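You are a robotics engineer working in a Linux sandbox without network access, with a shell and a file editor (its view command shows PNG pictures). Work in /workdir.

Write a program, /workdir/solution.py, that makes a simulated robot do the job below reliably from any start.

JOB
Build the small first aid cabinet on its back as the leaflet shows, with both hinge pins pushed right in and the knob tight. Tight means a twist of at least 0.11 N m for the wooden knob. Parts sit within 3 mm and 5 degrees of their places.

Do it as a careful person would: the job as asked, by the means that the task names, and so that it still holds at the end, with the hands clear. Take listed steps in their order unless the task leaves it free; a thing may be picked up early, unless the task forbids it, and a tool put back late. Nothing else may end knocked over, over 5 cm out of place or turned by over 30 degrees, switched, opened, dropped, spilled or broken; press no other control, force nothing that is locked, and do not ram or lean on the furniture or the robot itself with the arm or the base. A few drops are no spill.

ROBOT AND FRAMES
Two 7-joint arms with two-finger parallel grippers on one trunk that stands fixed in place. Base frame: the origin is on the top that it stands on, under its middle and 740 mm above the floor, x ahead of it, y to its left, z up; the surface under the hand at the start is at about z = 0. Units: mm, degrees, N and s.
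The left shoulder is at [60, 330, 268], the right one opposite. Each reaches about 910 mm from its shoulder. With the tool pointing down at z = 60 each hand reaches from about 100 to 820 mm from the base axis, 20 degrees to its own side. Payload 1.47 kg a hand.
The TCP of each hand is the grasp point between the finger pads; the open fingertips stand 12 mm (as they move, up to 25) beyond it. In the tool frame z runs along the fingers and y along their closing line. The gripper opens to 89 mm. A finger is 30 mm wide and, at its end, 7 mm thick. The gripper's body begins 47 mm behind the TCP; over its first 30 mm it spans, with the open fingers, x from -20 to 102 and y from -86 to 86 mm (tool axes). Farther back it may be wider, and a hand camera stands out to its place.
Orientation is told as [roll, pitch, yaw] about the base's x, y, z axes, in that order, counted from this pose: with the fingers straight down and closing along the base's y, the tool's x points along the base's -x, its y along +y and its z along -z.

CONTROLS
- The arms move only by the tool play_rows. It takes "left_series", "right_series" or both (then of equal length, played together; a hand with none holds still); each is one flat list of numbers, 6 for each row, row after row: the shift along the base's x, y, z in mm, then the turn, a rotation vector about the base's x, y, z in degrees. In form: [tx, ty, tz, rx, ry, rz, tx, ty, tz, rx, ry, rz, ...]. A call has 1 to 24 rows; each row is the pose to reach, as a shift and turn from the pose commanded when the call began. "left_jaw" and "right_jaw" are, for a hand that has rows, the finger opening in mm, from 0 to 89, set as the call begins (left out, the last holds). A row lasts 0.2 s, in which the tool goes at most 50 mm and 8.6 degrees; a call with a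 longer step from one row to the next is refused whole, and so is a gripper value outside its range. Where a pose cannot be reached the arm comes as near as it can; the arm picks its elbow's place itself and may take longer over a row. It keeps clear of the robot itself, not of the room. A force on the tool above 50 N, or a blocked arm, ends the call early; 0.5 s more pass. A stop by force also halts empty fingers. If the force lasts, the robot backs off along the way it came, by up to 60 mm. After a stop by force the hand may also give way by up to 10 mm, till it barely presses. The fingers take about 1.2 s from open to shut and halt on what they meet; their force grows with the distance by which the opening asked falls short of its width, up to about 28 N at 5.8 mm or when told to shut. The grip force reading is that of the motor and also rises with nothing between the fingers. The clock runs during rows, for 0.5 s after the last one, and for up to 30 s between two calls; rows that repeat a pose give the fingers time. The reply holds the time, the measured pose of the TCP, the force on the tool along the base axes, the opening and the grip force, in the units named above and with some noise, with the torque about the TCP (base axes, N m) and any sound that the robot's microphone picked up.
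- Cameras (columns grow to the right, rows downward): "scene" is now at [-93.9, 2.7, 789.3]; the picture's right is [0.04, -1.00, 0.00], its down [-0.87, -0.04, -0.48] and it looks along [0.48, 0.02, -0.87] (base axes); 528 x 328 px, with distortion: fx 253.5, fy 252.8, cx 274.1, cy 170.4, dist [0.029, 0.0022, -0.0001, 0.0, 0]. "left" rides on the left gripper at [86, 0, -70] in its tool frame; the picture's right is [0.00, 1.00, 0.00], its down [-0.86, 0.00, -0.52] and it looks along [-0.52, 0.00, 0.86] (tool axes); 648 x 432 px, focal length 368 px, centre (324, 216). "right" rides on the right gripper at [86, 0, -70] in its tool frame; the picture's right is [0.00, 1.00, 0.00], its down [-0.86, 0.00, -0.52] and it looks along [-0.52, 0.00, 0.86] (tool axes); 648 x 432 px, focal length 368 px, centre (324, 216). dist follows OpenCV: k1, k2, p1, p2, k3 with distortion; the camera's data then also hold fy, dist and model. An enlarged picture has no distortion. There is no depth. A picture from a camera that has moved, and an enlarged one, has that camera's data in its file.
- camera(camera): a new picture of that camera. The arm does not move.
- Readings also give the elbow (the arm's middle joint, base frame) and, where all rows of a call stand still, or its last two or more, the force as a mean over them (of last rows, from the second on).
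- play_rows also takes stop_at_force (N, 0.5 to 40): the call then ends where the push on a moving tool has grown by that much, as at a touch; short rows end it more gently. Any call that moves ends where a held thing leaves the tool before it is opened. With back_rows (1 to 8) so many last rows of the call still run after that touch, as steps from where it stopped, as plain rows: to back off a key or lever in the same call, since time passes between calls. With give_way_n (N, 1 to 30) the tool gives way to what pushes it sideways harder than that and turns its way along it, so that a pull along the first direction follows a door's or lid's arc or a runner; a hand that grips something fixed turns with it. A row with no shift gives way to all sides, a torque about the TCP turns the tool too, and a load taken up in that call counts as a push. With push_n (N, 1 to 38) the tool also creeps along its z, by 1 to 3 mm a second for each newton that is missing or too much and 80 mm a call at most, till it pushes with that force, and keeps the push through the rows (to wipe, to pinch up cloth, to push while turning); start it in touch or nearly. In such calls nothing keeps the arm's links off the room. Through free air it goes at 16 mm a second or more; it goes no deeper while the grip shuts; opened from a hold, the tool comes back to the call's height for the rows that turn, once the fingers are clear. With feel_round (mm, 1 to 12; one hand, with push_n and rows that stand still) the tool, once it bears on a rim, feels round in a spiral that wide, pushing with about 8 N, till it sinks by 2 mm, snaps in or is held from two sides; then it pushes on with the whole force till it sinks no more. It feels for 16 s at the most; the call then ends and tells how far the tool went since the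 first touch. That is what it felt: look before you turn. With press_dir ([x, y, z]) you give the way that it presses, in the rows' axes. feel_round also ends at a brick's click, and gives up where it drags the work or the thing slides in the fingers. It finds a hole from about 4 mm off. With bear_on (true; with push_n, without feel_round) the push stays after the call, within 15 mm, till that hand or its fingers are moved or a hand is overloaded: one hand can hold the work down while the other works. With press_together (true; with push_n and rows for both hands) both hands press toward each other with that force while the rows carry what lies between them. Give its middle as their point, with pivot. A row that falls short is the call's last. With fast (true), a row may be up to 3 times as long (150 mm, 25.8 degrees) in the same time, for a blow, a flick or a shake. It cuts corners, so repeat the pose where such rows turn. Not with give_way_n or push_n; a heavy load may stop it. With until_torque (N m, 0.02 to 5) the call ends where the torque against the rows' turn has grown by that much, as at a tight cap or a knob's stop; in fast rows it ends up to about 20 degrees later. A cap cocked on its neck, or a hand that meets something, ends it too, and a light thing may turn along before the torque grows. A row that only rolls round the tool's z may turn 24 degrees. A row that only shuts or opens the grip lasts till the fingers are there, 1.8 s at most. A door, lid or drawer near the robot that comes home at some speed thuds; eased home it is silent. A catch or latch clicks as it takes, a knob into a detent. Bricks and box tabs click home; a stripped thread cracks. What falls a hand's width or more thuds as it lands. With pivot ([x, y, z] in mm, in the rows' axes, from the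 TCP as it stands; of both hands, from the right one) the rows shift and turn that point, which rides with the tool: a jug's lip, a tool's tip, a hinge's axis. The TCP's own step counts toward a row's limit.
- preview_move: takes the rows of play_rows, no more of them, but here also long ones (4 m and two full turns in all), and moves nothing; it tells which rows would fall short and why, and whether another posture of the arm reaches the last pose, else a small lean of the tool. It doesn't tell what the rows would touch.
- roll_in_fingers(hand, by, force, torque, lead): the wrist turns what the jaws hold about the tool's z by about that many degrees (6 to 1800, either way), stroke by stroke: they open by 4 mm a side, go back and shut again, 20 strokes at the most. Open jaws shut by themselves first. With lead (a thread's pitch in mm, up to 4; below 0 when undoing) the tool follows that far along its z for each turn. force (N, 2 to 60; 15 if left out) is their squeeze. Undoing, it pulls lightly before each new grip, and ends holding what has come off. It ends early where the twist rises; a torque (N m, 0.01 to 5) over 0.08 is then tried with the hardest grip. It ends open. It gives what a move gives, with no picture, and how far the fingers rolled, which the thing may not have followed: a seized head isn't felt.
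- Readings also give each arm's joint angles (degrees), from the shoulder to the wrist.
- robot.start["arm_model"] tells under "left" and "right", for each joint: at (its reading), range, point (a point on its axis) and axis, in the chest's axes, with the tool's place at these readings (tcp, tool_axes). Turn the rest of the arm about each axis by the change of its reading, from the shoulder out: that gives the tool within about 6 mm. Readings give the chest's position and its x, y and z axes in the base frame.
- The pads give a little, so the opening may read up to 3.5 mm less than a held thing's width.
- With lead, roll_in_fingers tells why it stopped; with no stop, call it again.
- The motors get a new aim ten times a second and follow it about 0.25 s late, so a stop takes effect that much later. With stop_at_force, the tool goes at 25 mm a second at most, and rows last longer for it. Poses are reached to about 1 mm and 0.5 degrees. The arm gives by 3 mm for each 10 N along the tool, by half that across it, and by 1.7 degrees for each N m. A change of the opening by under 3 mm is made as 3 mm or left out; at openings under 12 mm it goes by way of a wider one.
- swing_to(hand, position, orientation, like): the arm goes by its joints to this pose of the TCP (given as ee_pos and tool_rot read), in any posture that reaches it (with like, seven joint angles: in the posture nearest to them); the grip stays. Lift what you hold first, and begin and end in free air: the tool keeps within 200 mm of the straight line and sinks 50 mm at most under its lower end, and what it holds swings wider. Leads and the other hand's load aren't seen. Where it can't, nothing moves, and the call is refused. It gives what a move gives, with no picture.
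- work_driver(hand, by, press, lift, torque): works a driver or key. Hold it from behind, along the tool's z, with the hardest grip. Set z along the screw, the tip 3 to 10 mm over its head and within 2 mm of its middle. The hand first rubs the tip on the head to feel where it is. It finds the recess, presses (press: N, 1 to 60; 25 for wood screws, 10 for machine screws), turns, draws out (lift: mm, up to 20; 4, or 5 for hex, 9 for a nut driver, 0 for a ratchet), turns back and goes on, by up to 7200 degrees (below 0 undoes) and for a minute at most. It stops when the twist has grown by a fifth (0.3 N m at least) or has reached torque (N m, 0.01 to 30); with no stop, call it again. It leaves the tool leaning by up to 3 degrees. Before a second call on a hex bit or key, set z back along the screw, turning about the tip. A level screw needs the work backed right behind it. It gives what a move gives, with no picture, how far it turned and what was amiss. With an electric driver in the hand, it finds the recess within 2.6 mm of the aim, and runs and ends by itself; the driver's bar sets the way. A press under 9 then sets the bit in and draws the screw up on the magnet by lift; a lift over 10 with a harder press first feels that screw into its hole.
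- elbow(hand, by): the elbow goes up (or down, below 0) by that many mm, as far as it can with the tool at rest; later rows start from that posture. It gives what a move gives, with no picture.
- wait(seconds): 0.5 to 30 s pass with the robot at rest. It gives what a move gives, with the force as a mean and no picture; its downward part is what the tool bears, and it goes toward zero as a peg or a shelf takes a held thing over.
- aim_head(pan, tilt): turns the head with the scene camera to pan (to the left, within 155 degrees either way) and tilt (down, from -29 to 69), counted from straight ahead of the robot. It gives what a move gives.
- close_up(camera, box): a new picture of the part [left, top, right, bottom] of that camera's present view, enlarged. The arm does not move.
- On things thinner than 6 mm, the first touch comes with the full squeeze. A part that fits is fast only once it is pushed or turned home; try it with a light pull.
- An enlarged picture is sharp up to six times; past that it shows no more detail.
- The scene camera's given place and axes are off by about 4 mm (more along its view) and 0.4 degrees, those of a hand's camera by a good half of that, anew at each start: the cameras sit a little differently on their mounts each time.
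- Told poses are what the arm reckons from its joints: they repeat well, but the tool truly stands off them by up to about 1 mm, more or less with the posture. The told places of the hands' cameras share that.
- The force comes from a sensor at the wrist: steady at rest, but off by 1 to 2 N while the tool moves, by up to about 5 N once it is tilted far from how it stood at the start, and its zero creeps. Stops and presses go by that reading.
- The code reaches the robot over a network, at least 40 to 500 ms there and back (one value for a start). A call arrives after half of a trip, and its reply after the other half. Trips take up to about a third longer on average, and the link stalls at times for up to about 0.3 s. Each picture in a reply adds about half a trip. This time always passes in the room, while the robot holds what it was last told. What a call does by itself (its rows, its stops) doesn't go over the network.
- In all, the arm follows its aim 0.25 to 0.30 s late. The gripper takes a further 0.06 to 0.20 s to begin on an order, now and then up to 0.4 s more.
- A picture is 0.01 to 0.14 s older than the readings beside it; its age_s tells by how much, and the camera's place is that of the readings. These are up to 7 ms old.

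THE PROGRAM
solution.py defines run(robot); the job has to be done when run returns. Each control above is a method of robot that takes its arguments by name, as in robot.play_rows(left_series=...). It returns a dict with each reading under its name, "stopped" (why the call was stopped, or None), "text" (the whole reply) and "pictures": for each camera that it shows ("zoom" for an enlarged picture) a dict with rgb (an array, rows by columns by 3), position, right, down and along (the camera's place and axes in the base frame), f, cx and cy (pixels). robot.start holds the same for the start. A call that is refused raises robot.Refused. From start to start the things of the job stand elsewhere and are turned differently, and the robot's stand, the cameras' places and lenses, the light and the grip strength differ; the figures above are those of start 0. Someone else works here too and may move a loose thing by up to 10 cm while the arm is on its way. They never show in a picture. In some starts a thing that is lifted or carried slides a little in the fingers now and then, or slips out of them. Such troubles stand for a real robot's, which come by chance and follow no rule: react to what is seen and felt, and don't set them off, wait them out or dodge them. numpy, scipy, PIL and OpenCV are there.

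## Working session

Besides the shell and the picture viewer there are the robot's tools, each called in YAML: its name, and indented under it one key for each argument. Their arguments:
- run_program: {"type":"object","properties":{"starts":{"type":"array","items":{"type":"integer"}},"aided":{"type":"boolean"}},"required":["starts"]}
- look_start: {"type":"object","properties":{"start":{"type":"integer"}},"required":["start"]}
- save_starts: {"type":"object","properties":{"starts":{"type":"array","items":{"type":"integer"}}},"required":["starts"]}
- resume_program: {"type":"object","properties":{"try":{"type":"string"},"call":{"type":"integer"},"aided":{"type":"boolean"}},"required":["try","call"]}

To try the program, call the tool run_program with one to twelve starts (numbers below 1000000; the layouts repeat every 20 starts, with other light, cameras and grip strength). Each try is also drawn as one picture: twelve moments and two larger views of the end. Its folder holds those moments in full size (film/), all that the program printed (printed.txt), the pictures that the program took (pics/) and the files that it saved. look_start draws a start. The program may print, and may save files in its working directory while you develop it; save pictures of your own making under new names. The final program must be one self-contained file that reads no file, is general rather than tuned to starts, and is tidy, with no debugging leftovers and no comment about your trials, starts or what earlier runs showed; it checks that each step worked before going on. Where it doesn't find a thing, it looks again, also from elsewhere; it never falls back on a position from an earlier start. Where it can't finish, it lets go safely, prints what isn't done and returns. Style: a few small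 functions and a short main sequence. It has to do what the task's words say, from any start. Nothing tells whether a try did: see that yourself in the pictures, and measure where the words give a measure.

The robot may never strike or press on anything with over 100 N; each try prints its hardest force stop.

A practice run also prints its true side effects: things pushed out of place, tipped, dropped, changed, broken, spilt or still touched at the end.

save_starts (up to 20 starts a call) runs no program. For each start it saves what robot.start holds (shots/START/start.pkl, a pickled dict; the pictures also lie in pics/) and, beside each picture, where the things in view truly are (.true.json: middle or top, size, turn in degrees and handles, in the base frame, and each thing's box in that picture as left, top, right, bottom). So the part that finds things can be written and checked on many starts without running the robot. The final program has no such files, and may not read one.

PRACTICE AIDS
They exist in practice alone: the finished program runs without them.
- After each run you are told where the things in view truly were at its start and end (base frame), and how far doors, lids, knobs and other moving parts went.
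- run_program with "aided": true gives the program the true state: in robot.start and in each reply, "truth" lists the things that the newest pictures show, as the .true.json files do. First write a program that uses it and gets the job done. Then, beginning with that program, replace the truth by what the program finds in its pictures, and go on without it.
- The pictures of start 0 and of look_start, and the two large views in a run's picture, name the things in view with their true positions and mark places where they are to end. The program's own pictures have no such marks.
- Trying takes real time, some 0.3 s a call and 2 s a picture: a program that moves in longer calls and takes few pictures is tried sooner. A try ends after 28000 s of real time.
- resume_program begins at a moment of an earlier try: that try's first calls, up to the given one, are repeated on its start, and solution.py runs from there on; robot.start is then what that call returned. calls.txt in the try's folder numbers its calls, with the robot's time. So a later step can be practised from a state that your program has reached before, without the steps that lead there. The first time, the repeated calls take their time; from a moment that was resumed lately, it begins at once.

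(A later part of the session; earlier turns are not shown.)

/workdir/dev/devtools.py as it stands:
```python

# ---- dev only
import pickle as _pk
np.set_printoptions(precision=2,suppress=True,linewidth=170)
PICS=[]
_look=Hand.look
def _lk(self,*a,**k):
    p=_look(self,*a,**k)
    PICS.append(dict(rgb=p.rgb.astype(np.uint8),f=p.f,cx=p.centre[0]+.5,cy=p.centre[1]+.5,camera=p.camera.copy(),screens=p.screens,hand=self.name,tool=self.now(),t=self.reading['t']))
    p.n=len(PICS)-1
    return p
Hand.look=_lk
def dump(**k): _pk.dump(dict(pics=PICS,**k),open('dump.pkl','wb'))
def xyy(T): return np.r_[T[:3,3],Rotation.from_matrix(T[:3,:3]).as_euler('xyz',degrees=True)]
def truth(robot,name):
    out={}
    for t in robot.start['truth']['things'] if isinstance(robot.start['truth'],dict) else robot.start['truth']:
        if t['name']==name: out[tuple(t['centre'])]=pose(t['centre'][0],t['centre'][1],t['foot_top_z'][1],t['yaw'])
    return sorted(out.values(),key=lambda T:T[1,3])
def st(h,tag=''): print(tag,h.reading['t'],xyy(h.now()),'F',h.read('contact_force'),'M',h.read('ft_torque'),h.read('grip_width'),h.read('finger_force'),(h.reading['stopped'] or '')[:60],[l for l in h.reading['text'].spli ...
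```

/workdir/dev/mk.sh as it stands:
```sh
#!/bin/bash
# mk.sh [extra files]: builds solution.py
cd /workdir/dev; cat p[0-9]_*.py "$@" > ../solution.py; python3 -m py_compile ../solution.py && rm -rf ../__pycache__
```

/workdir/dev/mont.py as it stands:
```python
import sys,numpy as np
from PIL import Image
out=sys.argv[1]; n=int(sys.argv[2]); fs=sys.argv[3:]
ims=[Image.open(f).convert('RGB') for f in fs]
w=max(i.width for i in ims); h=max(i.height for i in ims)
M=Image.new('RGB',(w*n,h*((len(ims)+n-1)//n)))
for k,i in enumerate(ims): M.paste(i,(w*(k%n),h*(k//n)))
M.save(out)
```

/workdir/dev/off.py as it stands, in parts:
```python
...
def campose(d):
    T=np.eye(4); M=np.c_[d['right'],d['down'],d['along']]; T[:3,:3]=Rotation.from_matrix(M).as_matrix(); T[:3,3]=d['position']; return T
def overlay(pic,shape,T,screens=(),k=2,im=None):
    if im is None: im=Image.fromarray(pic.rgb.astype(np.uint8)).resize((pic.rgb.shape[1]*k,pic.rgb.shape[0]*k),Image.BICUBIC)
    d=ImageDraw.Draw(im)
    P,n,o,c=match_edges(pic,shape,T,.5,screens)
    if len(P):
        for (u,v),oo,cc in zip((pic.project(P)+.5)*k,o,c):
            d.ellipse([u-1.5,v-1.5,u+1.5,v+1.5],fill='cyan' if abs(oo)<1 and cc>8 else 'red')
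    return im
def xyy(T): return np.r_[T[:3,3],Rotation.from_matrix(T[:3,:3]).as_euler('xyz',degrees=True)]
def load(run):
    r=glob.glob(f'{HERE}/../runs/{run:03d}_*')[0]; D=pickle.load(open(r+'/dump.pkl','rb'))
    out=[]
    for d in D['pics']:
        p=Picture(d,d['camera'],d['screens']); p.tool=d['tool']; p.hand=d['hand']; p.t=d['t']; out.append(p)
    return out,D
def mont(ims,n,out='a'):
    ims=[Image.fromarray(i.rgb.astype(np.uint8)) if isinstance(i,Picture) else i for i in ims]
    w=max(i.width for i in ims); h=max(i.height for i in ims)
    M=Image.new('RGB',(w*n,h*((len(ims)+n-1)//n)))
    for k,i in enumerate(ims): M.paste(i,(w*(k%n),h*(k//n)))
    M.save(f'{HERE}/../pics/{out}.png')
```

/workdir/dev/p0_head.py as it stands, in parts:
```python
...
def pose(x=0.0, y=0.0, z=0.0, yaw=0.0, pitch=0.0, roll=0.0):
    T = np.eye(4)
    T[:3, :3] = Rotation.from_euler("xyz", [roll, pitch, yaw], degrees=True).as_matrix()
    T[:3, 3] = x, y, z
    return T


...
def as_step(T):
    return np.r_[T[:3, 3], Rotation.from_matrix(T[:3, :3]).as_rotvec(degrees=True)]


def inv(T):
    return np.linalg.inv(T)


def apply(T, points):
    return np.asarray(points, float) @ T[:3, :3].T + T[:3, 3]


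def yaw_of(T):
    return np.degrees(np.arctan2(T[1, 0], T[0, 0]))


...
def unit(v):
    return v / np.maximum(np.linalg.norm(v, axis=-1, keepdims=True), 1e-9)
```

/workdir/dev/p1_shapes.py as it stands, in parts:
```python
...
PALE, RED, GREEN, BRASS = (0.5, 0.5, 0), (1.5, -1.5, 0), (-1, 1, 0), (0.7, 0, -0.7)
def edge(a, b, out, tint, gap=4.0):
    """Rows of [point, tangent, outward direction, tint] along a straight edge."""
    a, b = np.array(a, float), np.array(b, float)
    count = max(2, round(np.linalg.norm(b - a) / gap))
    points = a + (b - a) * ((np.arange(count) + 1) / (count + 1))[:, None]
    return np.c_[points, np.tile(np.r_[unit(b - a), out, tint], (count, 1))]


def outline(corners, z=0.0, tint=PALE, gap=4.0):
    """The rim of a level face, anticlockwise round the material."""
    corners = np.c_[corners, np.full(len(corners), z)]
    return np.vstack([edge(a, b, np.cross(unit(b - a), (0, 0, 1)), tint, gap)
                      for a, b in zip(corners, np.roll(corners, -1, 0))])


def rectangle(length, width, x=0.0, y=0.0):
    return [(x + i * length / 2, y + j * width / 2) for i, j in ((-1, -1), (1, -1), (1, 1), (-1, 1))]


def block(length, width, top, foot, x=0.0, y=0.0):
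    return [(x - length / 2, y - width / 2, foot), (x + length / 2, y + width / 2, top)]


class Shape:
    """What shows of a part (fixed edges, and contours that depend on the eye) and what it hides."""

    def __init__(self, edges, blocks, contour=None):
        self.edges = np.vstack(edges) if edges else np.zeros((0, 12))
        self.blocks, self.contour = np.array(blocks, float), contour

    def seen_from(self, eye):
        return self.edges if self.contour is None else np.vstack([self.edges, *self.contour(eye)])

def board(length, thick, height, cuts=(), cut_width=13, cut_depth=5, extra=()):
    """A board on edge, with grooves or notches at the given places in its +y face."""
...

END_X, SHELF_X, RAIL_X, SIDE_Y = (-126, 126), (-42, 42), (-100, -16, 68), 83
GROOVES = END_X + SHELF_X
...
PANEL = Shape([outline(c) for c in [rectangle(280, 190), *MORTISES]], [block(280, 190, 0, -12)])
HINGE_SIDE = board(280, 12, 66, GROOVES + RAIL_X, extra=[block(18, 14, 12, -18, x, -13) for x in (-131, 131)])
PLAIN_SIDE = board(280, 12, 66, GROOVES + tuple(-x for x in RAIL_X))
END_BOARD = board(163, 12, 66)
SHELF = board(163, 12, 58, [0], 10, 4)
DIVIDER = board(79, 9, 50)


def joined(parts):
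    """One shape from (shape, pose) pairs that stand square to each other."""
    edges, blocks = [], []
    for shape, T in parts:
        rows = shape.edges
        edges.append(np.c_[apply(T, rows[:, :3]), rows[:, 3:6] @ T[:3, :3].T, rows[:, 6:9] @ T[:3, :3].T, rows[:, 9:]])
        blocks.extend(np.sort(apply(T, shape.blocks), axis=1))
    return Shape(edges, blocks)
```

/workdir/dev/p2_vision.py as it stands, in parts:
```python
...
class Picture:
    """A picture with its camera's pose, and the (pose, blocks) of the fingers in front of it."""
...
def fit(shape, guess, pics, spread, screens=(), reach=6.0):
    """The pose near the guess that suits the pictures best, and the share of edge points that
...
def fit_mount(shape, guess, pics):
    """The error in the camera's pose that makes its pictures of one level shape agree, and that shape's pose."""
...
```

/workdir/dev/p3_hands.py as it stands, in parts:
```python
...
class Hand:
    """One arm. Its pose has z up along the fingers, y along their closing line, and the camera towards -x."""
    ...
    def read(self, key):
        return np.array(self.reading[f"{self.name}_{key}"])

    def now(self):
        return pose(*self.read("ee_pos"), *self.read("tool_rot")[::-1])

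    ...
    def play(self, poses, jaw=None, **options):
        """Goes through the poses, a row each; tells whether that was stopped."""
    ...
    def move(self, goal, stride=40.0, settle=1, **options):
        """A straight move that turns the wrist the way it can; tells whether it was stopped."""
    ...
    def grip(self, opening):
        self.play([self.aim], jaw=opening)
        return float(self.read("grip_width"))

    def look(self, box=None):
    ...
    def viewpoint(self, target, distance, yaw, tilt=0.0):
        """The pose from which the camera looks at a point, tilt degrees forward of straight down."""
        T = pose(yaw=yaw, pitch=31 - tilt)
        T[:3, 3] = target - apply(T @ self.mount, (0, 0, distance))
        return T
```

View /workdir/pics/a.png

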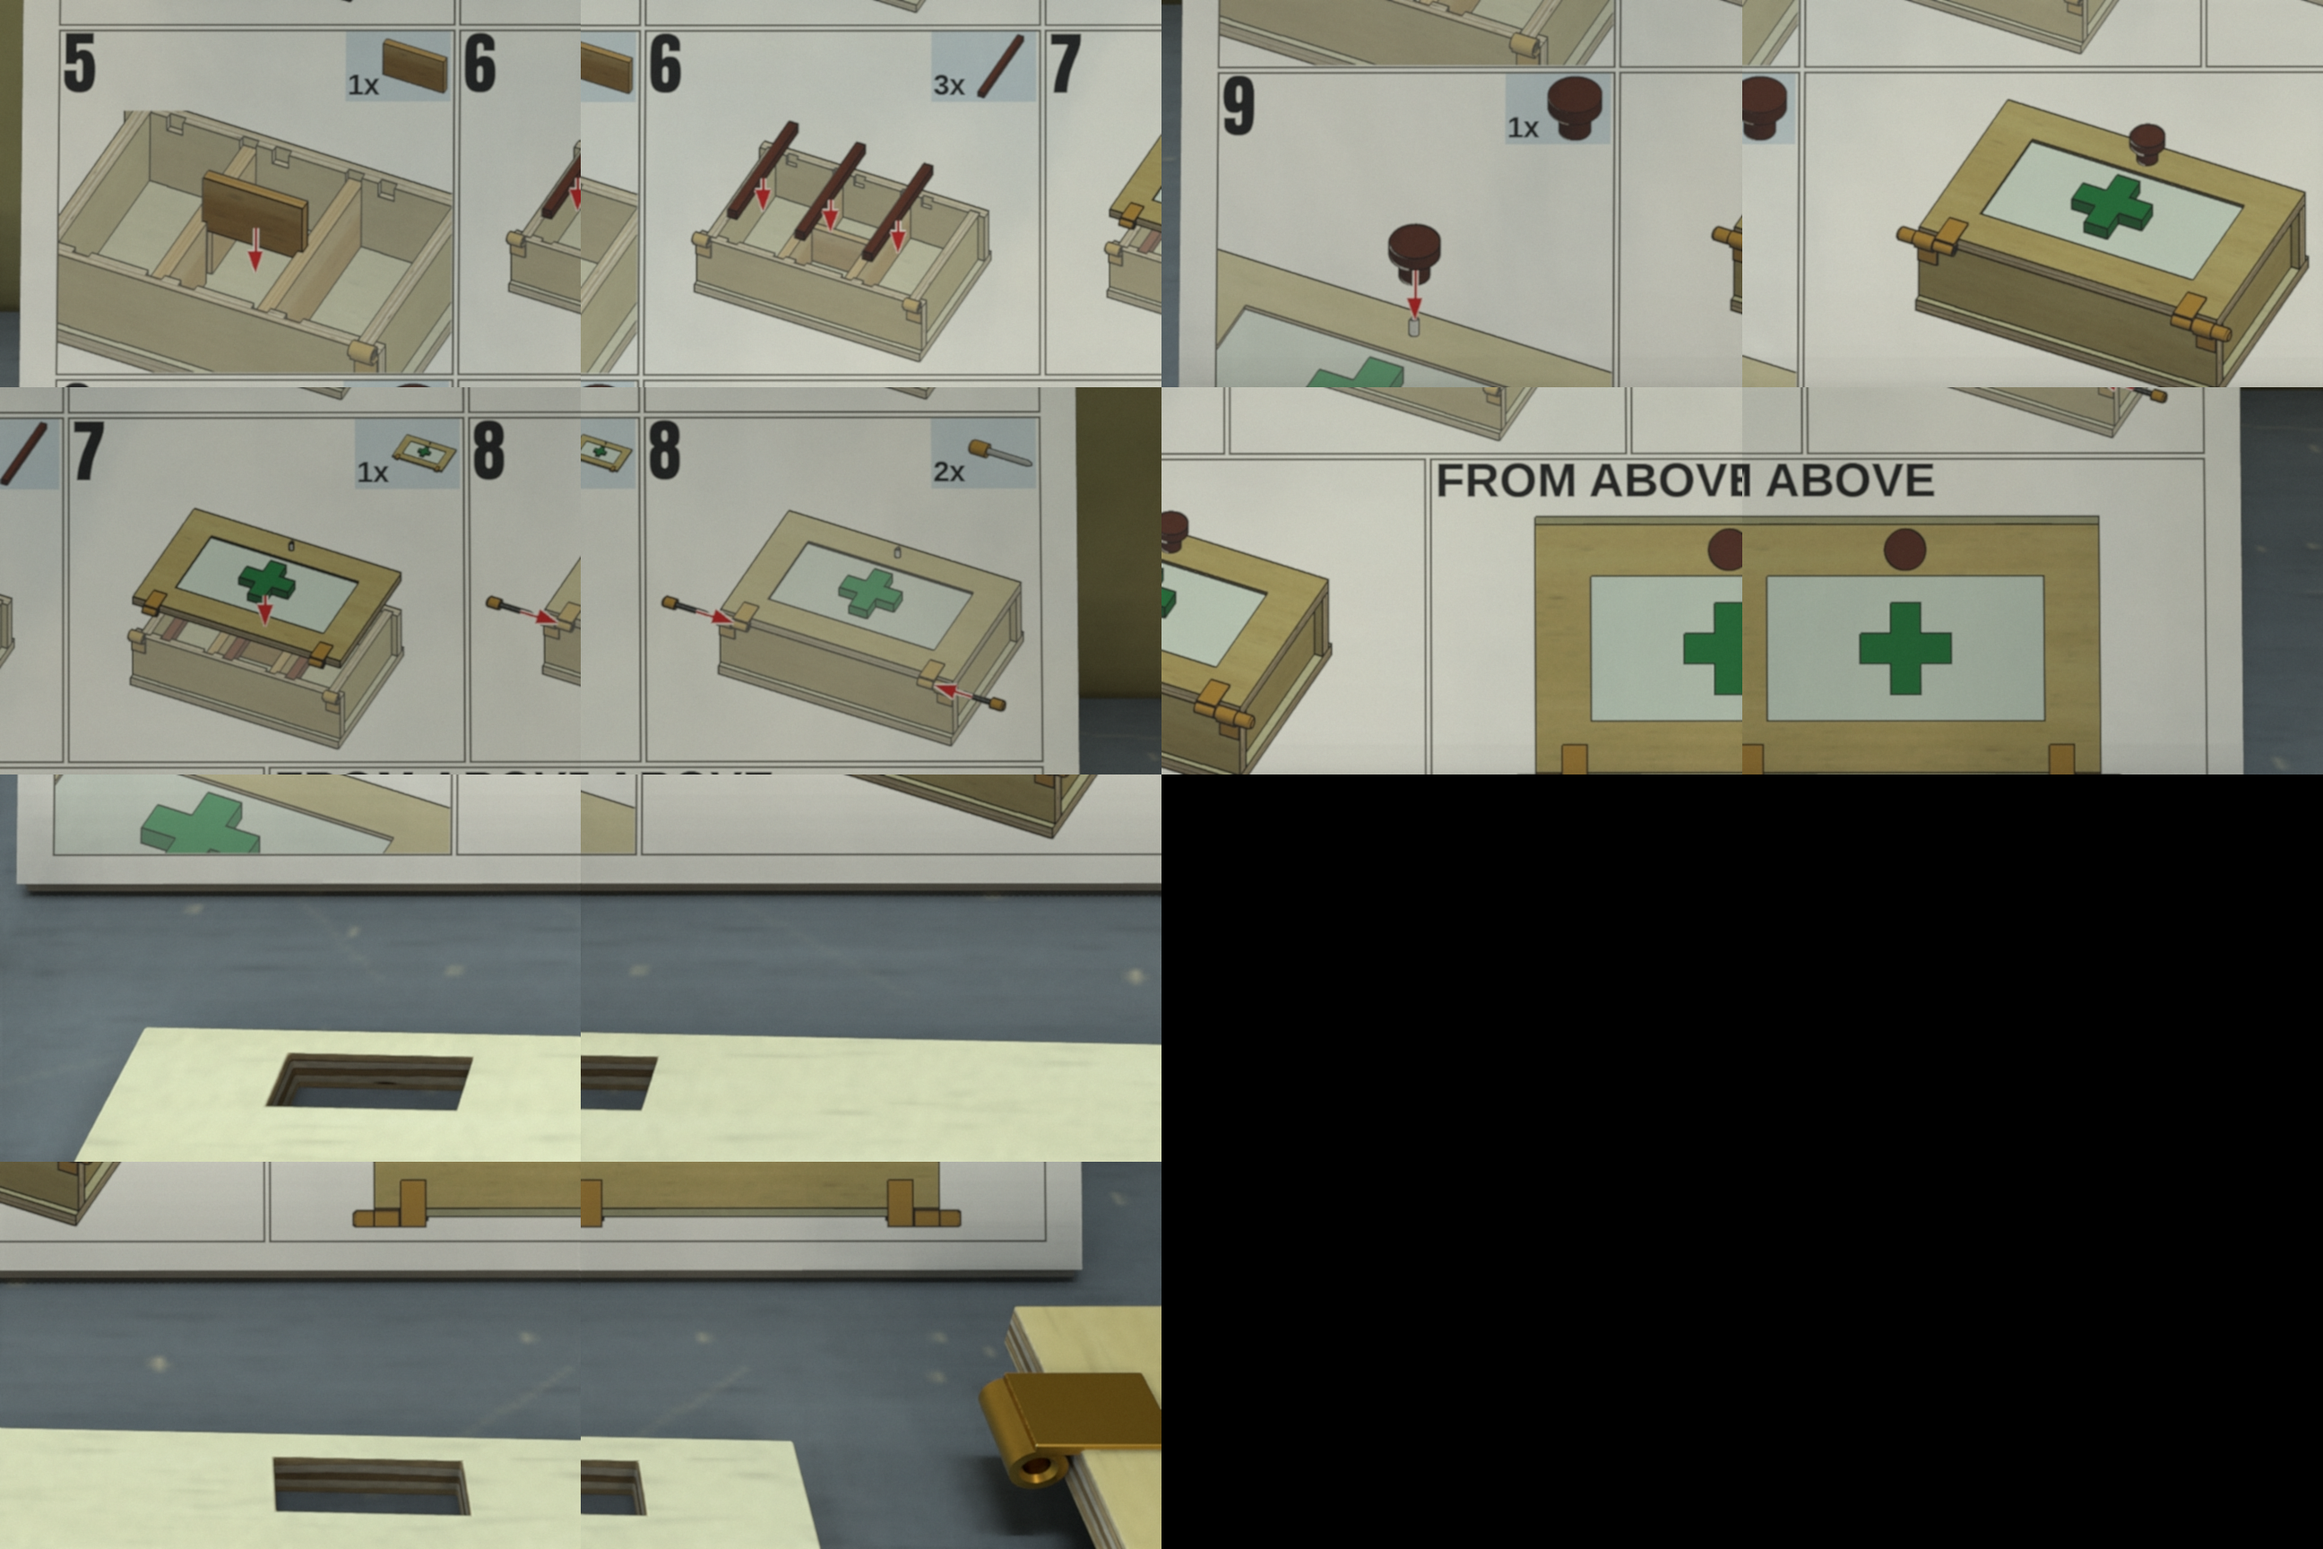

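View /workdir/pics/b.png

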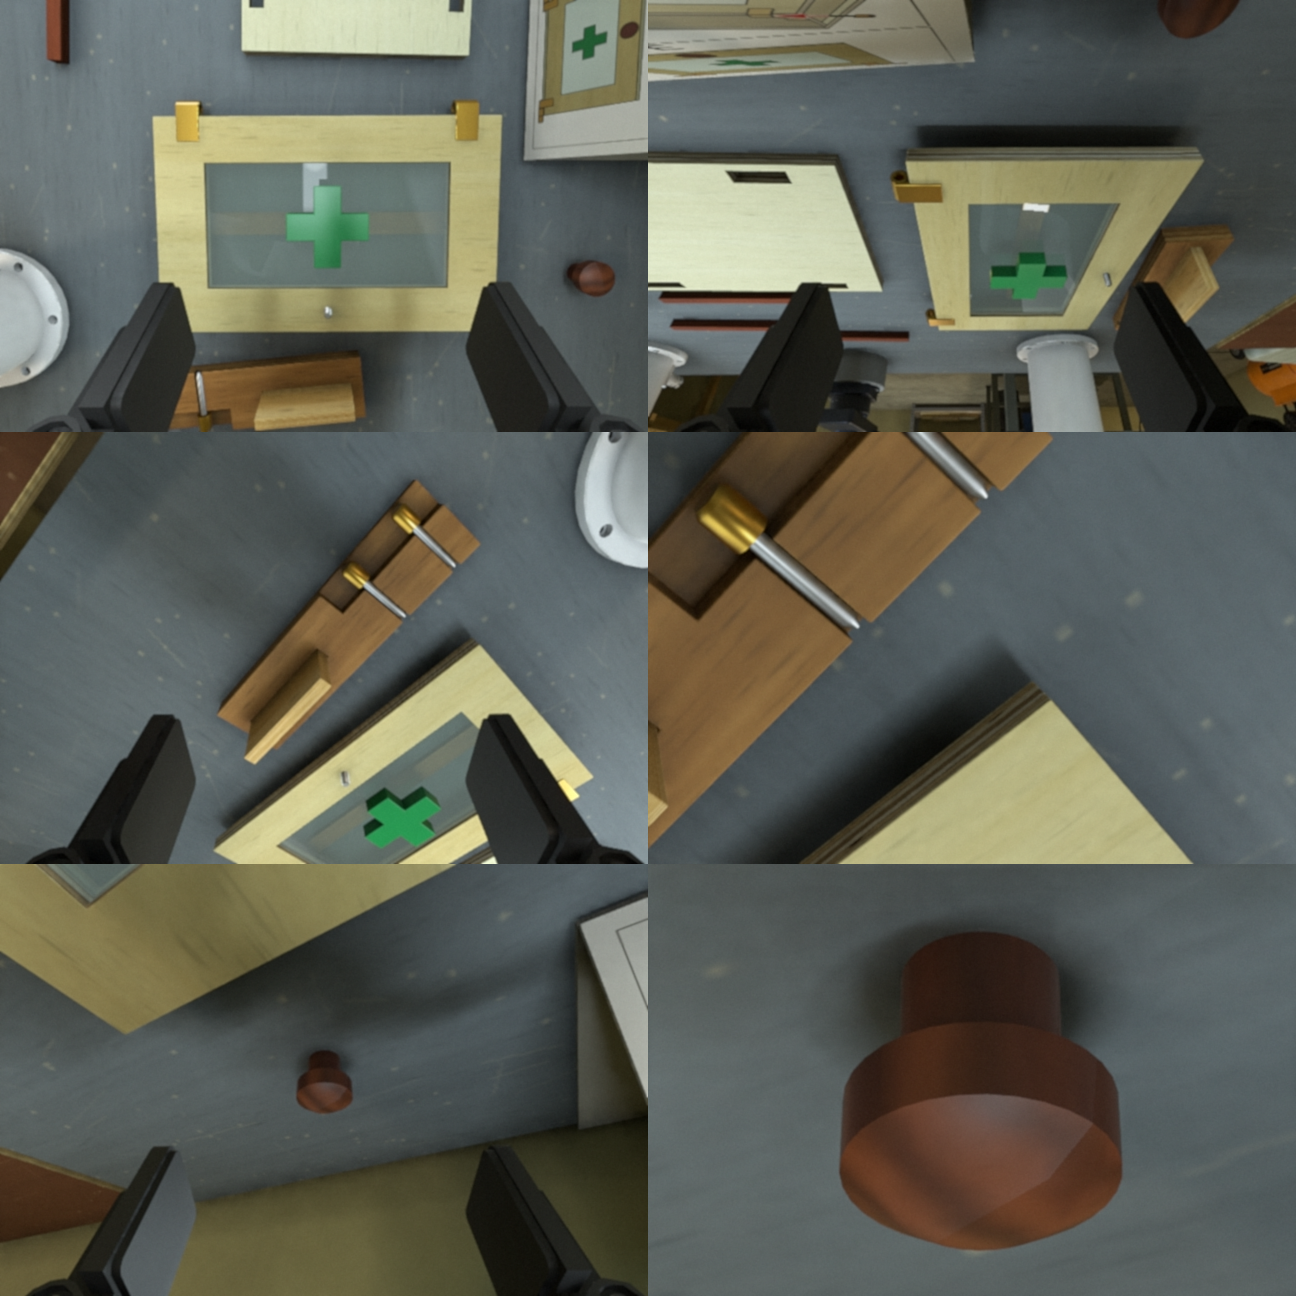

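```bash
cd /workdir; tail -5 runs/011_start0/calls.txt; grep -n "^cal\|^cab" runs/011_start0/printed.txt | head -30; python3 - <<'E'
import pickle
for r in ('005','007'):
    P=pickle.load(open(f'runs/{r}_start0/P.pkl','rb'))
    print(r,type(P),list(P.keys()) if isinstance(P,dict) else len(P))
    k=list(P.keys())[0]; print(P[k].keys())
import numpy as np
print(pickle.load(open('dev/Mr.pkl','rb')))
E
cat dev/c3.py | head -40
```

```text
267 383.2 s camera
268 384.4 s play_rows
269 386.0 s play_rows
270 387.3 s play_rows
271 387.4 s camera
1:cal left [ 0.63 -0.06 -2.33  0.07  0.05  0.02] [387.51  38.49  12.04   0.    -0.01 -91.57] [-86.23   0.93  72.31 148.9   -0.06  89.9 ]
5:cab 8 [387.98  38.04  12.06   0.    -0.01 -91.7 ] 1.0
30:cab after 9 [387.73  38.77  12.5    0.04  -0.05 -91.81] 0.9328859060402684
35:cab 12 [388.01  38.77  12.48   0.03  -0.05 -91.72] 0.65
60:cab after 13 [387.73  38.99  12.29   0.01  -0.05 -91.48] 0.8321167883211679
65:cab 16 [388.52  39.14  12.39  -0.03  -0.04 -91.45] 0.9565217391304348
81:cab after 17 [388.68  39.68  12.37  -0.06  -0.06 -91.59] 0.9551020408163265
86:cab 20 [387.96  39.9   12.28  -0.04  -0.03 -91.57] 0.9337016574585635
103:cab after 21 [387.98  39.86  12.15  -0.04  -0.06 -91.59] 0.9588477366255144
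108:cab 24 [388.01  40.24  11.66  -0.06  -0.03 -91.59] 0.9552238805970149
124:cab after 25 [388.19  39.98  11.89  -0.09  -0.07 -91.61] 0.9537037037037037
129:cab 28 [388.26  40.06  12.22  -0.09  -0.08 -91.48] 0.9606625258799172
145:cab after 29 [388.08  39.91  11.99  -0.09   0.04 -91.45] 0.9326923076923077
005 <class 'dict'> ['panel', 'door', 'pins', 'pinsz', 'pinsz2', 'pins_b', 'pins_bz', 'pins_bz2', 'stand', 'stand_b', 'stand_c']
dict_keys(['position', 'right', 'down', 'along', 'f', 'cx', 'cy', 'age_s', 'rgb'])
007 <class 'dict'> ['cr0', 'cr1', 'cr2', 'cr3', 'cr4', 'cr5', 'door0', 'door0z0', 'door0z1', 'door0z2', 'door0z3', 'door1', 'door1z0', 'door1z1', 'door1z2', 'knob', 'knobz', 'cl0', 'cl1', 'cl2', 'cl3', 'cl4', 'cl5', 'stand0', 'stand0z0', 'stand0z1', 'stand0z2', 'stand0z3', 'stand1', 'stand1z', 'stand1z2', 'pre']
dict_keys(['position', 'right', 'down', 'along', 'f', 'cx', 'cy', 'age_s', 'rgb', 'hand', 'ee', 'rot', 'q'])
[[ 9.99974182e-01 -7.11573944e-03 -1.00087197e-03 -1.52256833e+00]
 [ 7.11348209e-03  9.99972187e-01 -2.24113933e-03  8.84382903e-02]
 [ 1.01679150e-03  2.23396178e-03  9.99996988e-01 -1.87817146e+00]
 [ 0.00000000e+00  0.00000000e+00  0.00000000e+00  1.00000000e+00]]
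from off import *
from scipy.optimize import minimize
import time
P,D=load(10)
rel=pose(-0.24,0,-2.31)
xs=np.arange(-72,-20,0.25); ys=np.arange(-5.4,5.5,0.25)
grid=np.stack(np.broadcast_arrays(xs[:,None],ys[None],0.),-1)
def tex(pic,T):
    g=np.log(pic.colours(pic.project(apply(T,grid))).sum(-1)+30)
    g=cv2.GaussianBlur(g,(0,0),1)-cv2.GaussianBlur(g,(0,0),8)
    return g/np.linalg.norm(g)
ref=tex(P[14],P[14].tool@rel)
ims=[]
for i in (14,15,16,22,23):
    t=time.time()
    f=lambda p: -np.sum(ref*tex(P[i],P[i].tool@rel@pose(p[0],0,p[1],pitch=p[2])))
    r=minimize(f,[0,0,0],method='Nelder-Mead',options=dict(initial_simplex=np.vstack([np.zeros(3),np.eye(3)]),xatol=.01,fatol=1e-5))
    print(i,r.x,r.fun,f([0,0,0]),time.time()-t)
    g=tex(P[i],P[i].tool@rel@pose(r.x[0],0,r.x[1],pitch=r.x[2]))
    ims.append(Image.fromarray(np.clip(128+g*5000,0,255).astype(np.uint8)).convert('RGB').resize((176,832)))
mont(ims,5)
```

```bash
cd /workdir/dev; python3 - <<'E'
s=open('p1_shapes.py').read()
s=s.replace('''END_X, SHELF_X''','''def turned(profile, tint, frame=np.eye(4)):
    """The contour, for any eye, of a round piece given by (radius, z) from foot to top."""
    profile = np.array(profile, float)
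    normals = unit(np.diff(profile, axis=0))[:, ::-1] * (1, -1)
    angles = np.linspace(0, 2 * np.pi, 36, endpoint=False)
    radial = np.c_[np.cos(angles), np.sin(angles), 0 * angles]

    def contour(eye):
        eye = apply(inv(frame), eye)
        facing = [n[0] * (radial @ eye - r) + n[1] * (eye[2] - z) > 0 for (r, z), n in zip(profile, normals)]
        rows = []
        for i, (r, z) in enumerate(profile[1:-1]):
            n = normals[i] + normals[i + 1]
            rim = np.c_[r * radial + (0, 0, z), np.cross((0, 0, 1), radial), n[0] * radial + (0, 0, n[1]), [tint] * 36]
            rows.append(rim[facing[i] != facing[i + 1]])
        for (r, z), (r2, z2), n in zip(profile, profile[1:], normals):
            cosine = (r * n[0] - n[1] * (eye[2] - z)) / (n[0] * np.hypot(*eye[:2]) + 1e-9)
            for turn in (-1, 1) if abs(cosine) < 1 else ():
                out = pose(yaw=np.degrees(np.arctan2(eye[1], eye[0]) + turn * np.arccos(cosine)))[:3, 0]
                rows.append(edge(r * out + (0, 0, z), r2 * out + (0, 0, z2), out, tint, gap=1.5))
        return carried(frame, np.vstack(rows))
    return contour


def carried(T, rows):
    return np.c_[apply(T, rows[:, :3]), rows[:, 3:6] @ T[:3, :3].T, rows[:, 6:9] @ T[:3, :3].T, rows[:, 9:]]


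END_X, SHELF_X''')
s=s.replace('''def __init__(self, edges, blocks, contour=None):
        self.edges = np.vstack(edges) if edges else np.zeros((0, 12))
        self.blocks, self.contour = np.array(blocks, float), contour

    def seen_from(self, eye):
        return self.edges if self.contour is None else np.vstack([self.edges, *self.contour(eye)])''','''def __init__(self, edges, blocks, contours=()):
        self.edges = np.vstack([np.zeros((0, 12)), *edges])
        self.blocks, self.contours = np.array(blocks, float), contours

    def seen_from(self, eye):
        return np.vstack([self.edges, *(contour(eye) for contour in self.contours)])''')
s=s.replace('''        rows = shape.edges
        edges.append(np.c_[apply(T, rows[:, :3]), rows[:, 3:6] @ T[:3, :3].T, rows[:, 6:9] @ T[:3, :3].T, rows[:, 9:]])
''','''        edges.append(carried(T, shape.edges))
''')
s=s.replace('''DIVIDER = board(79, 9, 50)
''','''DIVIDER = board(79, 9, 50)
RAIL = Shape([outline(rectangle(163, 12), tint=RED, gap=3)], [block(163, 12, 0, -12)])
CROSS = [apply(pose(yaw=yaw), (x, y, 0))[:2] for yaw in (0, 90, 180, 270) for x, y in ((32, -10.65), (32, 10.65), (10.65, 10.65))]
DOOR = Shape([outline(rectangle(280, 178)), outline(rectangle(200, 104)[::-1]), outline(CROSS, 12, GREEN)],
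             [block(280, 178, 0, -12), block(64, 21.3, 12, 0), block(21.3, 64, 12, 0),
              *(block(18, 36, 2, -12, x, -85) for x in (-112.5, 112.5))])
KNOB = Shape([], [block(21, 21, -4, -14)], [turned([(0, -14), (15, -14), (15, -4), (0, 0)], RED),
                                           turned([(0, -30), (9, -30), (9, -14)], RED)])
PIN = Shape([], [block(14, 8, 4, -4, 7.5)], [turned([(0, 0), (5, 0), (6, 1), (6, 14), (5, 15), (0, 15)], BRASS, pose(pitch=90)),
                                            turned([(0, -39), (1.2, -39), (2.5, -35), (2.5, 0)], (-.7, 0, 1), pose(pitch=90))])
''')
open('p1_shapes.py','w').write(s)
E
cat > v1.py <<'E'
from off import *
Mr=pickle.load(open('Mr.pkl','rb'))
P=pickle.load(open('../runs/007_start0/P.pkl','rb')); Q=pickle.load(open('../runs/005_start0/P.pkl','rb'))
def pic(d): return Picture(d,campose(d)@Mr)
ims=[]
kn=[pic(P['knob']),pic(P['knobz'])]
T,s=fit(KNOB,pose(587,-291,30),kn[1:],[3,3,.1,.01,.01,.01],reach=3); print(xyy(T),s); ims.append(overlay(kn[1],KNOB,T,k=1))
d=[pic(P[k]) for k in ('door0','door1')]
T,s=fit(DOOR,pose(360,-245,30,180),d,[3,3,1,.2,.2,1],reach=3); print(xyy(T),s); ims+= [overlay(p,DOOR,T,k=1) for p in d]
for k in ('pins_bz','pinsz','pinsz2'):
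    p=pic(Q[k])
    T,s=fit(PIN,pose(247,-405,13,-84)@pose(12),[p],[2,2,.1,.01,.01,2],reach=2); print(xyy(T),s); ims.append(overlay(p,PIN,T,k=1))
mont(ims,2)
E
python3 v1.py
```

```text
[ 586.92 -292.34   30.15    0.     -0.     -0.  ] 0.8214285714285714
[ 360.48 -245.57   29.91    0.04    0.08  179.58] 0.891860465116279
[ 247.75 -416.84   12.98    0.     -0.    -84.6 ] 0.6893939393939394
[ 247.94 -417.56   12.99    0.     -0.    -84.95] 0.7954545454545454
[ 248.25 -416.93   13.      0.      0.    -84.  ] 0.0
```

View /workdir/pics/a.png

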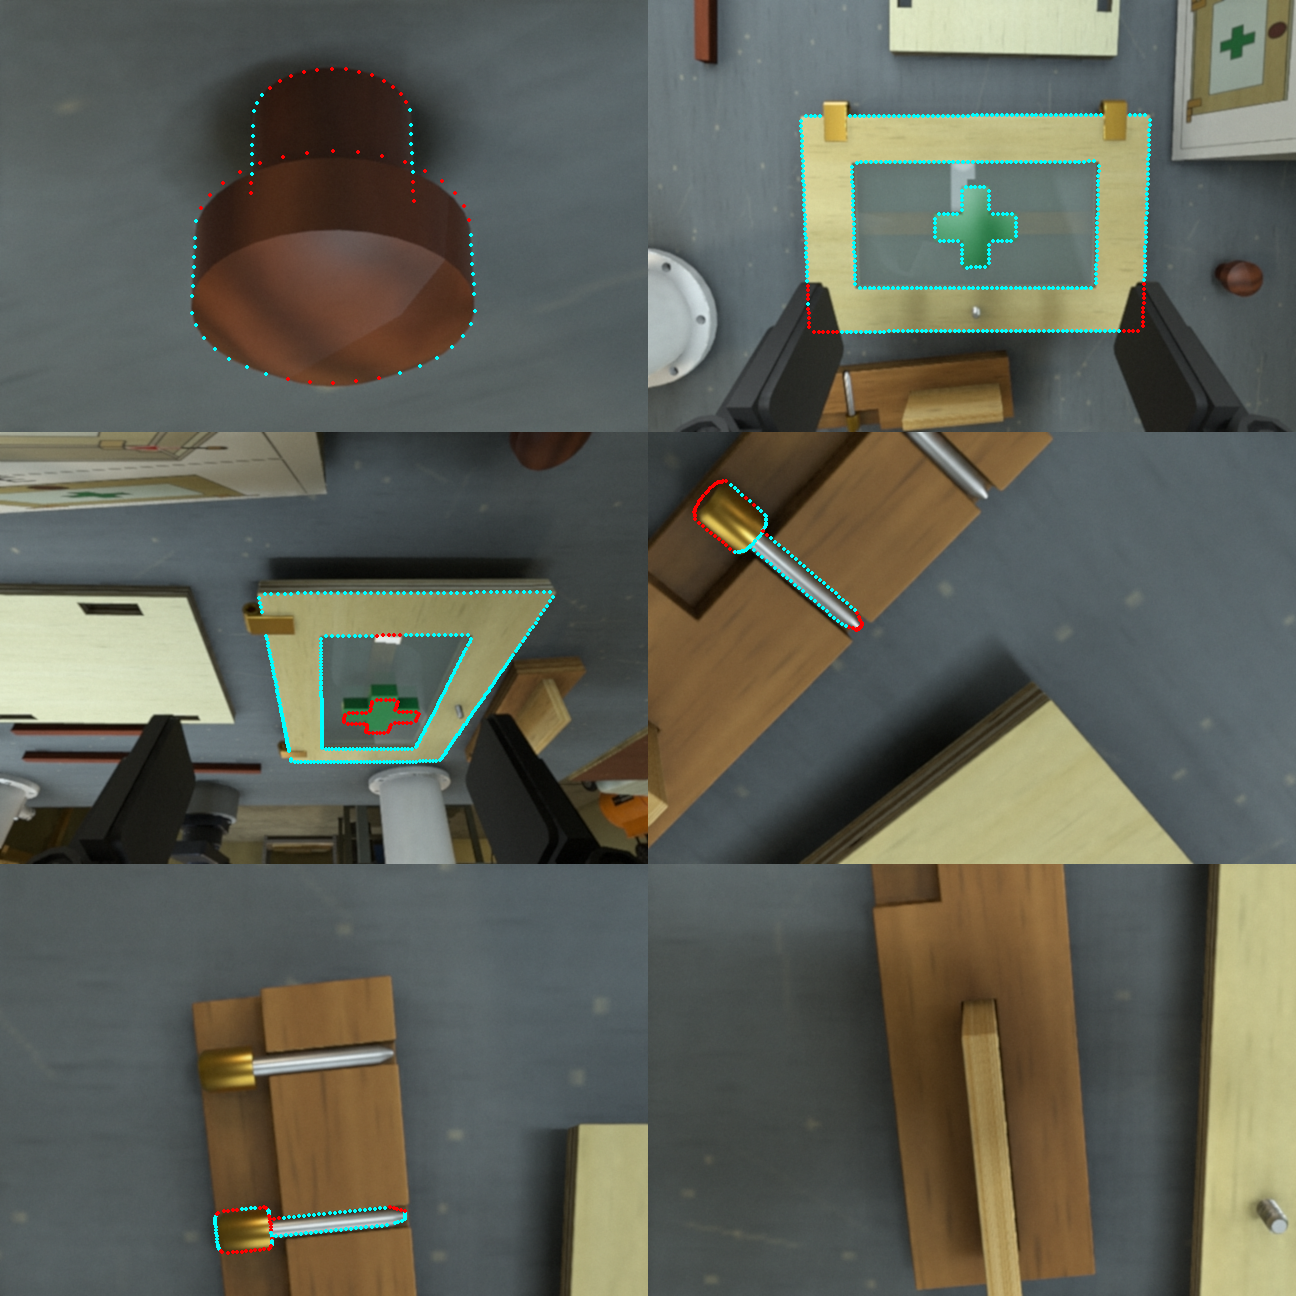

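```bash
cd /workdir/dev; cat >> devtools.py <<'E'
def wake(robot,mounts={}):
    s=dict(robot.wait(seconds=.5)); s['pictures']={n:robot.camera(camera=n)['pictures'][n] for n in ('left','right')}
    robot.start.update(s)
    hs=Hand(robot,'left'),Hand(robot,'right')
    for h in hs:
        if h.name in mounts: h.mount=np.array(mounts[h.name])
    return hs
def truths(robot,name,cam='scene'):
    robot.start['truth']=robot.camera(camera=cam)['truth']
    return truth(robot,name)
def from_xyy(v): return pose(*v[:3],v[5],v[4],v[3])
E
cat > t_common.py <<'E'
def travel(h,goal,z=200,settle=2):
    up=h.aim.copy(); up[2,3]=max(z,up[2,3]); h.move(up,settle=0)
    over=goal.copy(); over[2,3]=max(z,over[2,3]); h.move(over,settle=0)
    h.move(goal,settle=settle)
def level(T): return pose(*T[:3,3],yaw_of(T))
BUILT=[(PANEL,np.eye(4)),(HINGE_SIDE,pose(0,-83,66)),(PLAIN_SIDE,pose(0,83,66,180)),(END_BOARD,pose(126,0,66,-90)),(END_BOARD,pose(-126,0,66,-90)),(SHELF,pose(-42,0,58,-90)),(SHELF,pose(42,0,58,90))]
def insert(h,rel,target,depth,rng=np.random.default_rng(0),force=10):
    goal=level(target)@inv(rel)
    for k in range(4):
        off=pose(*(rng.normal(0,.5,2) if k>0 else (0,0)))
        h.move(pose(z=depth+3)@goal@off,settle=1)
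        e0=as_step(inv(target)@h.now()@rel)
        stop=h.move(pose(z=depth-4)@goal@off,stride=1.5,stop_at_force=3)
        e=as_step(inv(target)@h.now()@rel)
        print('   peck',e0[:2],e-[0,0,depth,0,0,0],'STOP' if stop else 'in  ',h.read('contact_force'),h.read('ft_torque'))
        if not stop: break
    else:
        h.move(pose(z=depth+1)@goal); h.play([h.aim]*2,push_n=8,feel_round=3); print(h.reading['text'][-400:]); print(as_step(inv(target)@h.now()@rel))
    stop=h.move(pose(z=-4)@goal,stride=5,stop_at_force=force); st(h,'seat'); print(as_step(inv(target)@h.now()@rel))
E
cat > t3.py <<'E'
def run(robot):
    L,R=wake(robot,dict(left=from_xyy([-86.23,0.93,72.31,148.9,-0.06,89.9]).tolist()))
    panel=pose(388.08,39.91,12,-91.5)
    built=list(BUILT)
    travel(L,pose(330,420,300,90))
    pics=[]
    for yaw,tilt,x,y,d in [(45,5,-60,0,380),(45,25,70,30,360),(130,15,0,60,340),(180,25,-70,0,360),(180,10,70,-20,380),(260,20,0,-50,360)]:
        R.move(R.viewpoint(apply(panel,(-x,y,0)),d,-yaw,tilt),settle=2)
        pics.append(R.look())
    error,panel=fit_mount(joined(built),panel,pics); R.mount=R.mount@error
    print('cal',as_step(error),xyy(panel),xyy(R.mount))
    T=truths(robot,'divider')[0]
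    rails=truth(robot,'guard rail')
    # divider
    T=T@pose(yaw=180)
    g=pose(0,0,2)
    travel(R,T@g@pose(0,0,50)); R.grip(26)
    T,s=fit(DIVIDER,T,[R.look()],[3,3,.3,.2,.1,1.5],reach=4); print('DIV',xyy(T),s)
    R.move(level(T)@g,stop_at_force=8); R.grip(0); st(R,'shut')
    r=xyy(inv(R.now())@T); print(r); rel=pose(r[0],0,r[2],round(r[5]/180)*180,r[4])
    R.look(); R.move(pose(z=40)@R.aim,stride=10)
    place=pose(0,0,50)
    travel(R,panel@place@pose(z=58+30)@inv(rel)); pic=R.look()
    for yaw,tilt,d in [(-90+360,50,330),(-45+360,50,330),(-20,50,330)]:
        travel(L,L.viewpoint(apply(panel@place,(0,0,60)),d,yaw,tilt),z=300); st(L,'watch'); L.look()
    panel,s=fit(joined(built),panel,[pic],[3,3,.2,.05,.05,1],[(R.now()@rel,DIVIDER.blocks)],reach=3); print('cab',pic.n,xyy(panel),s)
    insert(R,rel,panel@place,58)
    R.grip(26); R.move(pose(z=80)@R.aim,settle=2); built.append((DIVIDER,place)); R.look()
    travel(L,pose(330,420,300,90),z=300)
    for T,x in zip(rails,(68,-16,-100)):
        T=T@pose(yaw=-90); g=pose(0,0,14.5)
        travel(R,T@g@pose(0,0,80)); R.grip(26)
        T,s=fit(RAIL,T,[R.look()],[3,3,.3,.2,.1,1.5],reach=4); print('RAIL',xyy(T),s)
        R.move(level(T)@g,stop_at_force=8); R.grip(0); st(R,'shut')
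        r=xyy(inv(R.now())@T); print(r); rel=pose(r[0],0,r[2],round(r[5]/180)*180,r[4])
        R.look(); place=pose(x,0,66,-90)
        travel(R,panel@place@pose(z=12+30)@inv(rel)); pic=R.look()
        panel,s=fit(joined(built),panel,[pic],[3,3,.2,.05,.05,1],[(R.now()@rel,RAIL.blocks)],reach=3); print('cab',pic.n,xyy(panel),s)
        travel(L,L.viewpoint(apply(panel@place,(0,0,30)),330,270,50),z=300); L.look()
        insert(R,rel,panel@place,12)
        R.grip(20); R.move(pose(z=80)@R.aim,settle=2); built.append((RAIL,place)); R.look()
        travel(L,pose(330,420,300,270),z=300)
    travel(R,R.viewpoint(panel[:3,3],350,-90)); R.look()
    dump(panel=panel)
E
./mk.sh devtools.py t_common.py t3.py
```

```text
(no output)
```

resume_program:
  try: "011_start0"
  call: 270
  aided: true

```text
start 0: the program crashed; ended at 453 s after 44 calls; force stops 0; side effects: cab divider is still touched; picture: runs/012_start0/film.png
truly, at the start (base frame, mm): cabinet back panel middle [387.0, 39.0, 6.0], turned -91.0 degrees; hinge side middle [363.0, 278.0, 47.0], turned -169.0 degrees; plain side middle [372.0, 228.0, 41.0], turned -169.0 degrees; end board middle [331.0, 444.0, 46.0], turned -79.0 degrees; grooved shelf middle [348.0, 358.0, 42.0], turned -79.0 degrees; end board middle [339.0, 401.0, 46.0], turned -79.0 degrees; grooved shelf middle [356.0, 314.0, 42.0], turned -79.0 degrees; divider middle [341.0, -396.0, 30.0], turned 6.0 degrees; guard rail middle [178.0, 117.0, 6.0], turned -2.0 degrees; guard rail middle [135.0, -24.0, 6.0], turned -3.0 degrees; guard rail middle [265.0, 73.0, 6.0], turned -1.0 degrees; glazed cabinet door middle [360.0, -238.0, 30.0], turned 180.0 degrees; hinge pin middle [202.0, -409.0, 13.0], turned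 -84.0 degrees; hinge pin middle [247.0, -405.0, 13.0], turned -84.0 degrees; wooden knob middle [587.0, -291.0, 15.0], turned -122.0 degrees; board stand middle [352.0, 336.0, 15.0], turned -79.0 degrees
truly, at the end (base frame, mm): cabinet back panel middle [388.0, 40.0, 6.0], turned -91.0 degrees; hinge side middle [298.0, 42.0, 46.0], turned -91.0 degrees; plain side middle [471.0, 38.0, 40.0], turned 89.0 degrees; end board middle [391.0, 166.0, 45.0], turned -91.0 degrees; grooved shelf middle [387.0, -2.0, 41.0], turned 89.0 degrees; end board middle [385.0, -86.0, 45.0], turned -91.0 degrees; grooved shelf middle [389.0, 82.0, 41.0], turned -91.0 degrees; divider middle [387.0, 40.0, 126.0], turned 89.0 degrees; guard rail middle [178.0, 117.0, 6.0], turned -2.0 degrees; guard rail middle [135.0, -24.0, 6.0], turned -3.0 degrees; guard rail middle [265.0, 73.0, 6.0], turned -1.0 degrees; glazed cabinet door middle [360.0, -238.0, 30.0], turned 180.0 degrees; hinge pin middle [202.0, -409.0, 13.0], turned -84.0 degrees; hinge pin middle [247.0, -405.0, 13.0], turned -84.0 degrees; wooden knob middle [587.0, -291.0, 15.0], turned -122.0 degrees; leaflet middle [629.0, 20.0, 133.0], turned -90.0 degrees
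cal [-2.56 -0.61 -1.88  0.1   0.11 -0.08] [387.91  39.83  11.92  -0.04   0.   -91.22] [-86.4   -2.74  71.39 148.99  -0.09  90.08]
DIV [ 341.34 -396.03   55.01   -0.     -0.01 -174.49] 1.0
shut 424.6 [ 340.9 -396.3   57.    -0.1    0.1 -174.4] F [-0.3 -0.1 -0.4] M [ 0.02 -0.05  0.01] 8.9 28.0  []
[-0.46 -0.23 -1.99  0.1  -0.11 -0.09]
watch 442.6 [387.2 188.2 293.5  -0.3 -19.2 -89.8] F [-0.3 -0.3 -0.7] M [ 0.03 -0.05  0.03] 26.4 0.1  []
watch 446.9 [282.  144.  293.    0.  -19.3 -45.1] F [-0.1 -0.3 -0.6] M [ 0.05 -0.04  0.03] 26.4 0.1  []
Traceback (most recent call last):
  File "solution.py", line 438, in run
    travel(L,L.viewpoint(apply(panel@place,(0,0,60)),d,yaw,tilt),z=300); st(L,'watch'); L.look()
    ~~~~~~^^^^^^^^^^^^^^^^^^^^^^^^^^^^^^^^^^^^^^^^^^^^^^^^^^^^^^^^^^^^^
  File "solution.py", line 397, in travel
    over=goal.copy(); over[2,3]=max(z,over[2,3]); h.move(over,settle=0)
                                                  ~~~~~~^^^^^^^^^^^^^^^
  File "solution.py", line 342, in move
    return any(self.play(path[i:i + 22], **options) for i in range(0, len(path), 22))
  File "solution.py", line 342, in <genexpr>
    return any(self.play(path[i:i + 22], **options) for i in range(0, len(path), 22))
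               ~~~~~~~~~^^^^^^^^^^^^^^^^^^^^^^^^^^^
  File "solution.py", line 316, in play
    self.reading = self.robot.play_rows(**options)
                   ~~~~~~~~~~~~~~~~~~~~^^^^^^^^^^^
Refused: row 1 steps farther than a row can; nothing moved
```

```bash
cd /workdir; tail -12 runs/012_start0/calls.txt; ls runs/012_start0/pics | grep png | tail -8; cd runs/012_start0/pics; python3 /workdir/dev/mont.py /workdir/pics/a.png 2 $(ls *.png | tail -5) ../film/$(ls ../film | tail -1); python3 - <<'E'
import pickle,numpy as np
s=pickle.load(open('/workdir/shots/0/start.pkl','rb'))
for n in ('left','right'):
    m=s['arm_model'][n]; print(m.keys() if isinstance(m,dict) else type(m)); print(m)
E
```

```text
302 434.0 s camera
303 434.9 s play_rows
304 439.9 s play_rows
305 441.4 s play_rows
306 442.6 s play_rows
307 442.7 s camera
308 443.6 s play_rows
309 445.6 s play_rows
310 446.9 s play_rows
311 447.0 s camera
312 447.9 s play_rows
313 452.9 s play_rows
328_right.png
330_right.png
331_scene.png
336_right.png
339_right.png
344_right.png
350_left.png
354_left.png
dict_keys(['at', 'range', 'point', 'axis', 'slides', 'tcp', 'tool_axes'])
{'at': [60.63, -44.17, -43.54, 133.86, -29.01, 82.31, -149.45], 'range': [[-175.0, 175.0], [-116.0, 118.0], [-175.0, 175.0], [-3.0, 181.0], [-175.0, 175.0], [-95.0, 178.0], [-175.0, 175.0]], 'point': [[60.0, 330.0, 0.0], [60.0, 330.0, 0.0], [-40.2, 507.9, 210.2], [4.8, 501.9, 236.7], [323.9, 357.1, 258.5], [323.9, 357.1, 258.5], [389.5, 318.5, 161.5]], 'axis': [[0.0, 0.0, -1.0], [0.8714, 0.4905, 0.0], [0.3418, -0.6072, -0.7172], [0.3893, 0.7861, -0.48], [-0.8536, 0.5038, 0.1327], [0.5083, 0.8612, 0.0007], [-0.0014, 0.0, 1.0]], 'slides': [False, False, False, False, False, False, False], 'tcp': [389.7, 318.5, 11.7], 'tool_axes': [[-1.0, 0.0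, -0.0014], [0.0, 1.0, 0.0], [0.0014, 0.0, -1.0]]}
dict_keys(['at', 'range', 'point', 'axis', 'slides', 'tcp', 'tool_axes'])
{'at': [37.49, -11.13, 1.61, 116.19, 0.3, 74.94, -140.98], 'range': [[-175.0, 175.0], [-116.0, 118.0], [-175.0, 175.0], [-3.0, 181.0], [-175.0, 175.0], [-95.0, 178.0], [-175.0, 175.0]], 'point': [[60.0, -330.0, 0.0], [60.0, -330.0, 0.0], [15.1, -364.4, 287.5], [55.1, -331.9, 297.7], [327.5, -110.8, 283.4], [327.5, -110.8, 283.4], [386.6, -63.0, 186.4]], 'axis': [[0.0, 0.0, 1.0], [-0.6086, 0.7935, 0.0], [-0.1531, -0.1174, 0.9812], [-0.6303, 0.7764, -0.0054], [0.7506, 0.6075, -0.26], [-0.6292, 0.7772, -0.0004], [0.0001, -0.0004, -1.0]], 'slides': [False, False, False, False, False, False, False], 'tcp': [386.6, -63.1, 36.6], 'tool_axes': [[-1.0, 0.0005, -0.0001], [0.0005, 1.0, -0.0004], [0.0001, -0.0004, -1.0]]}
```

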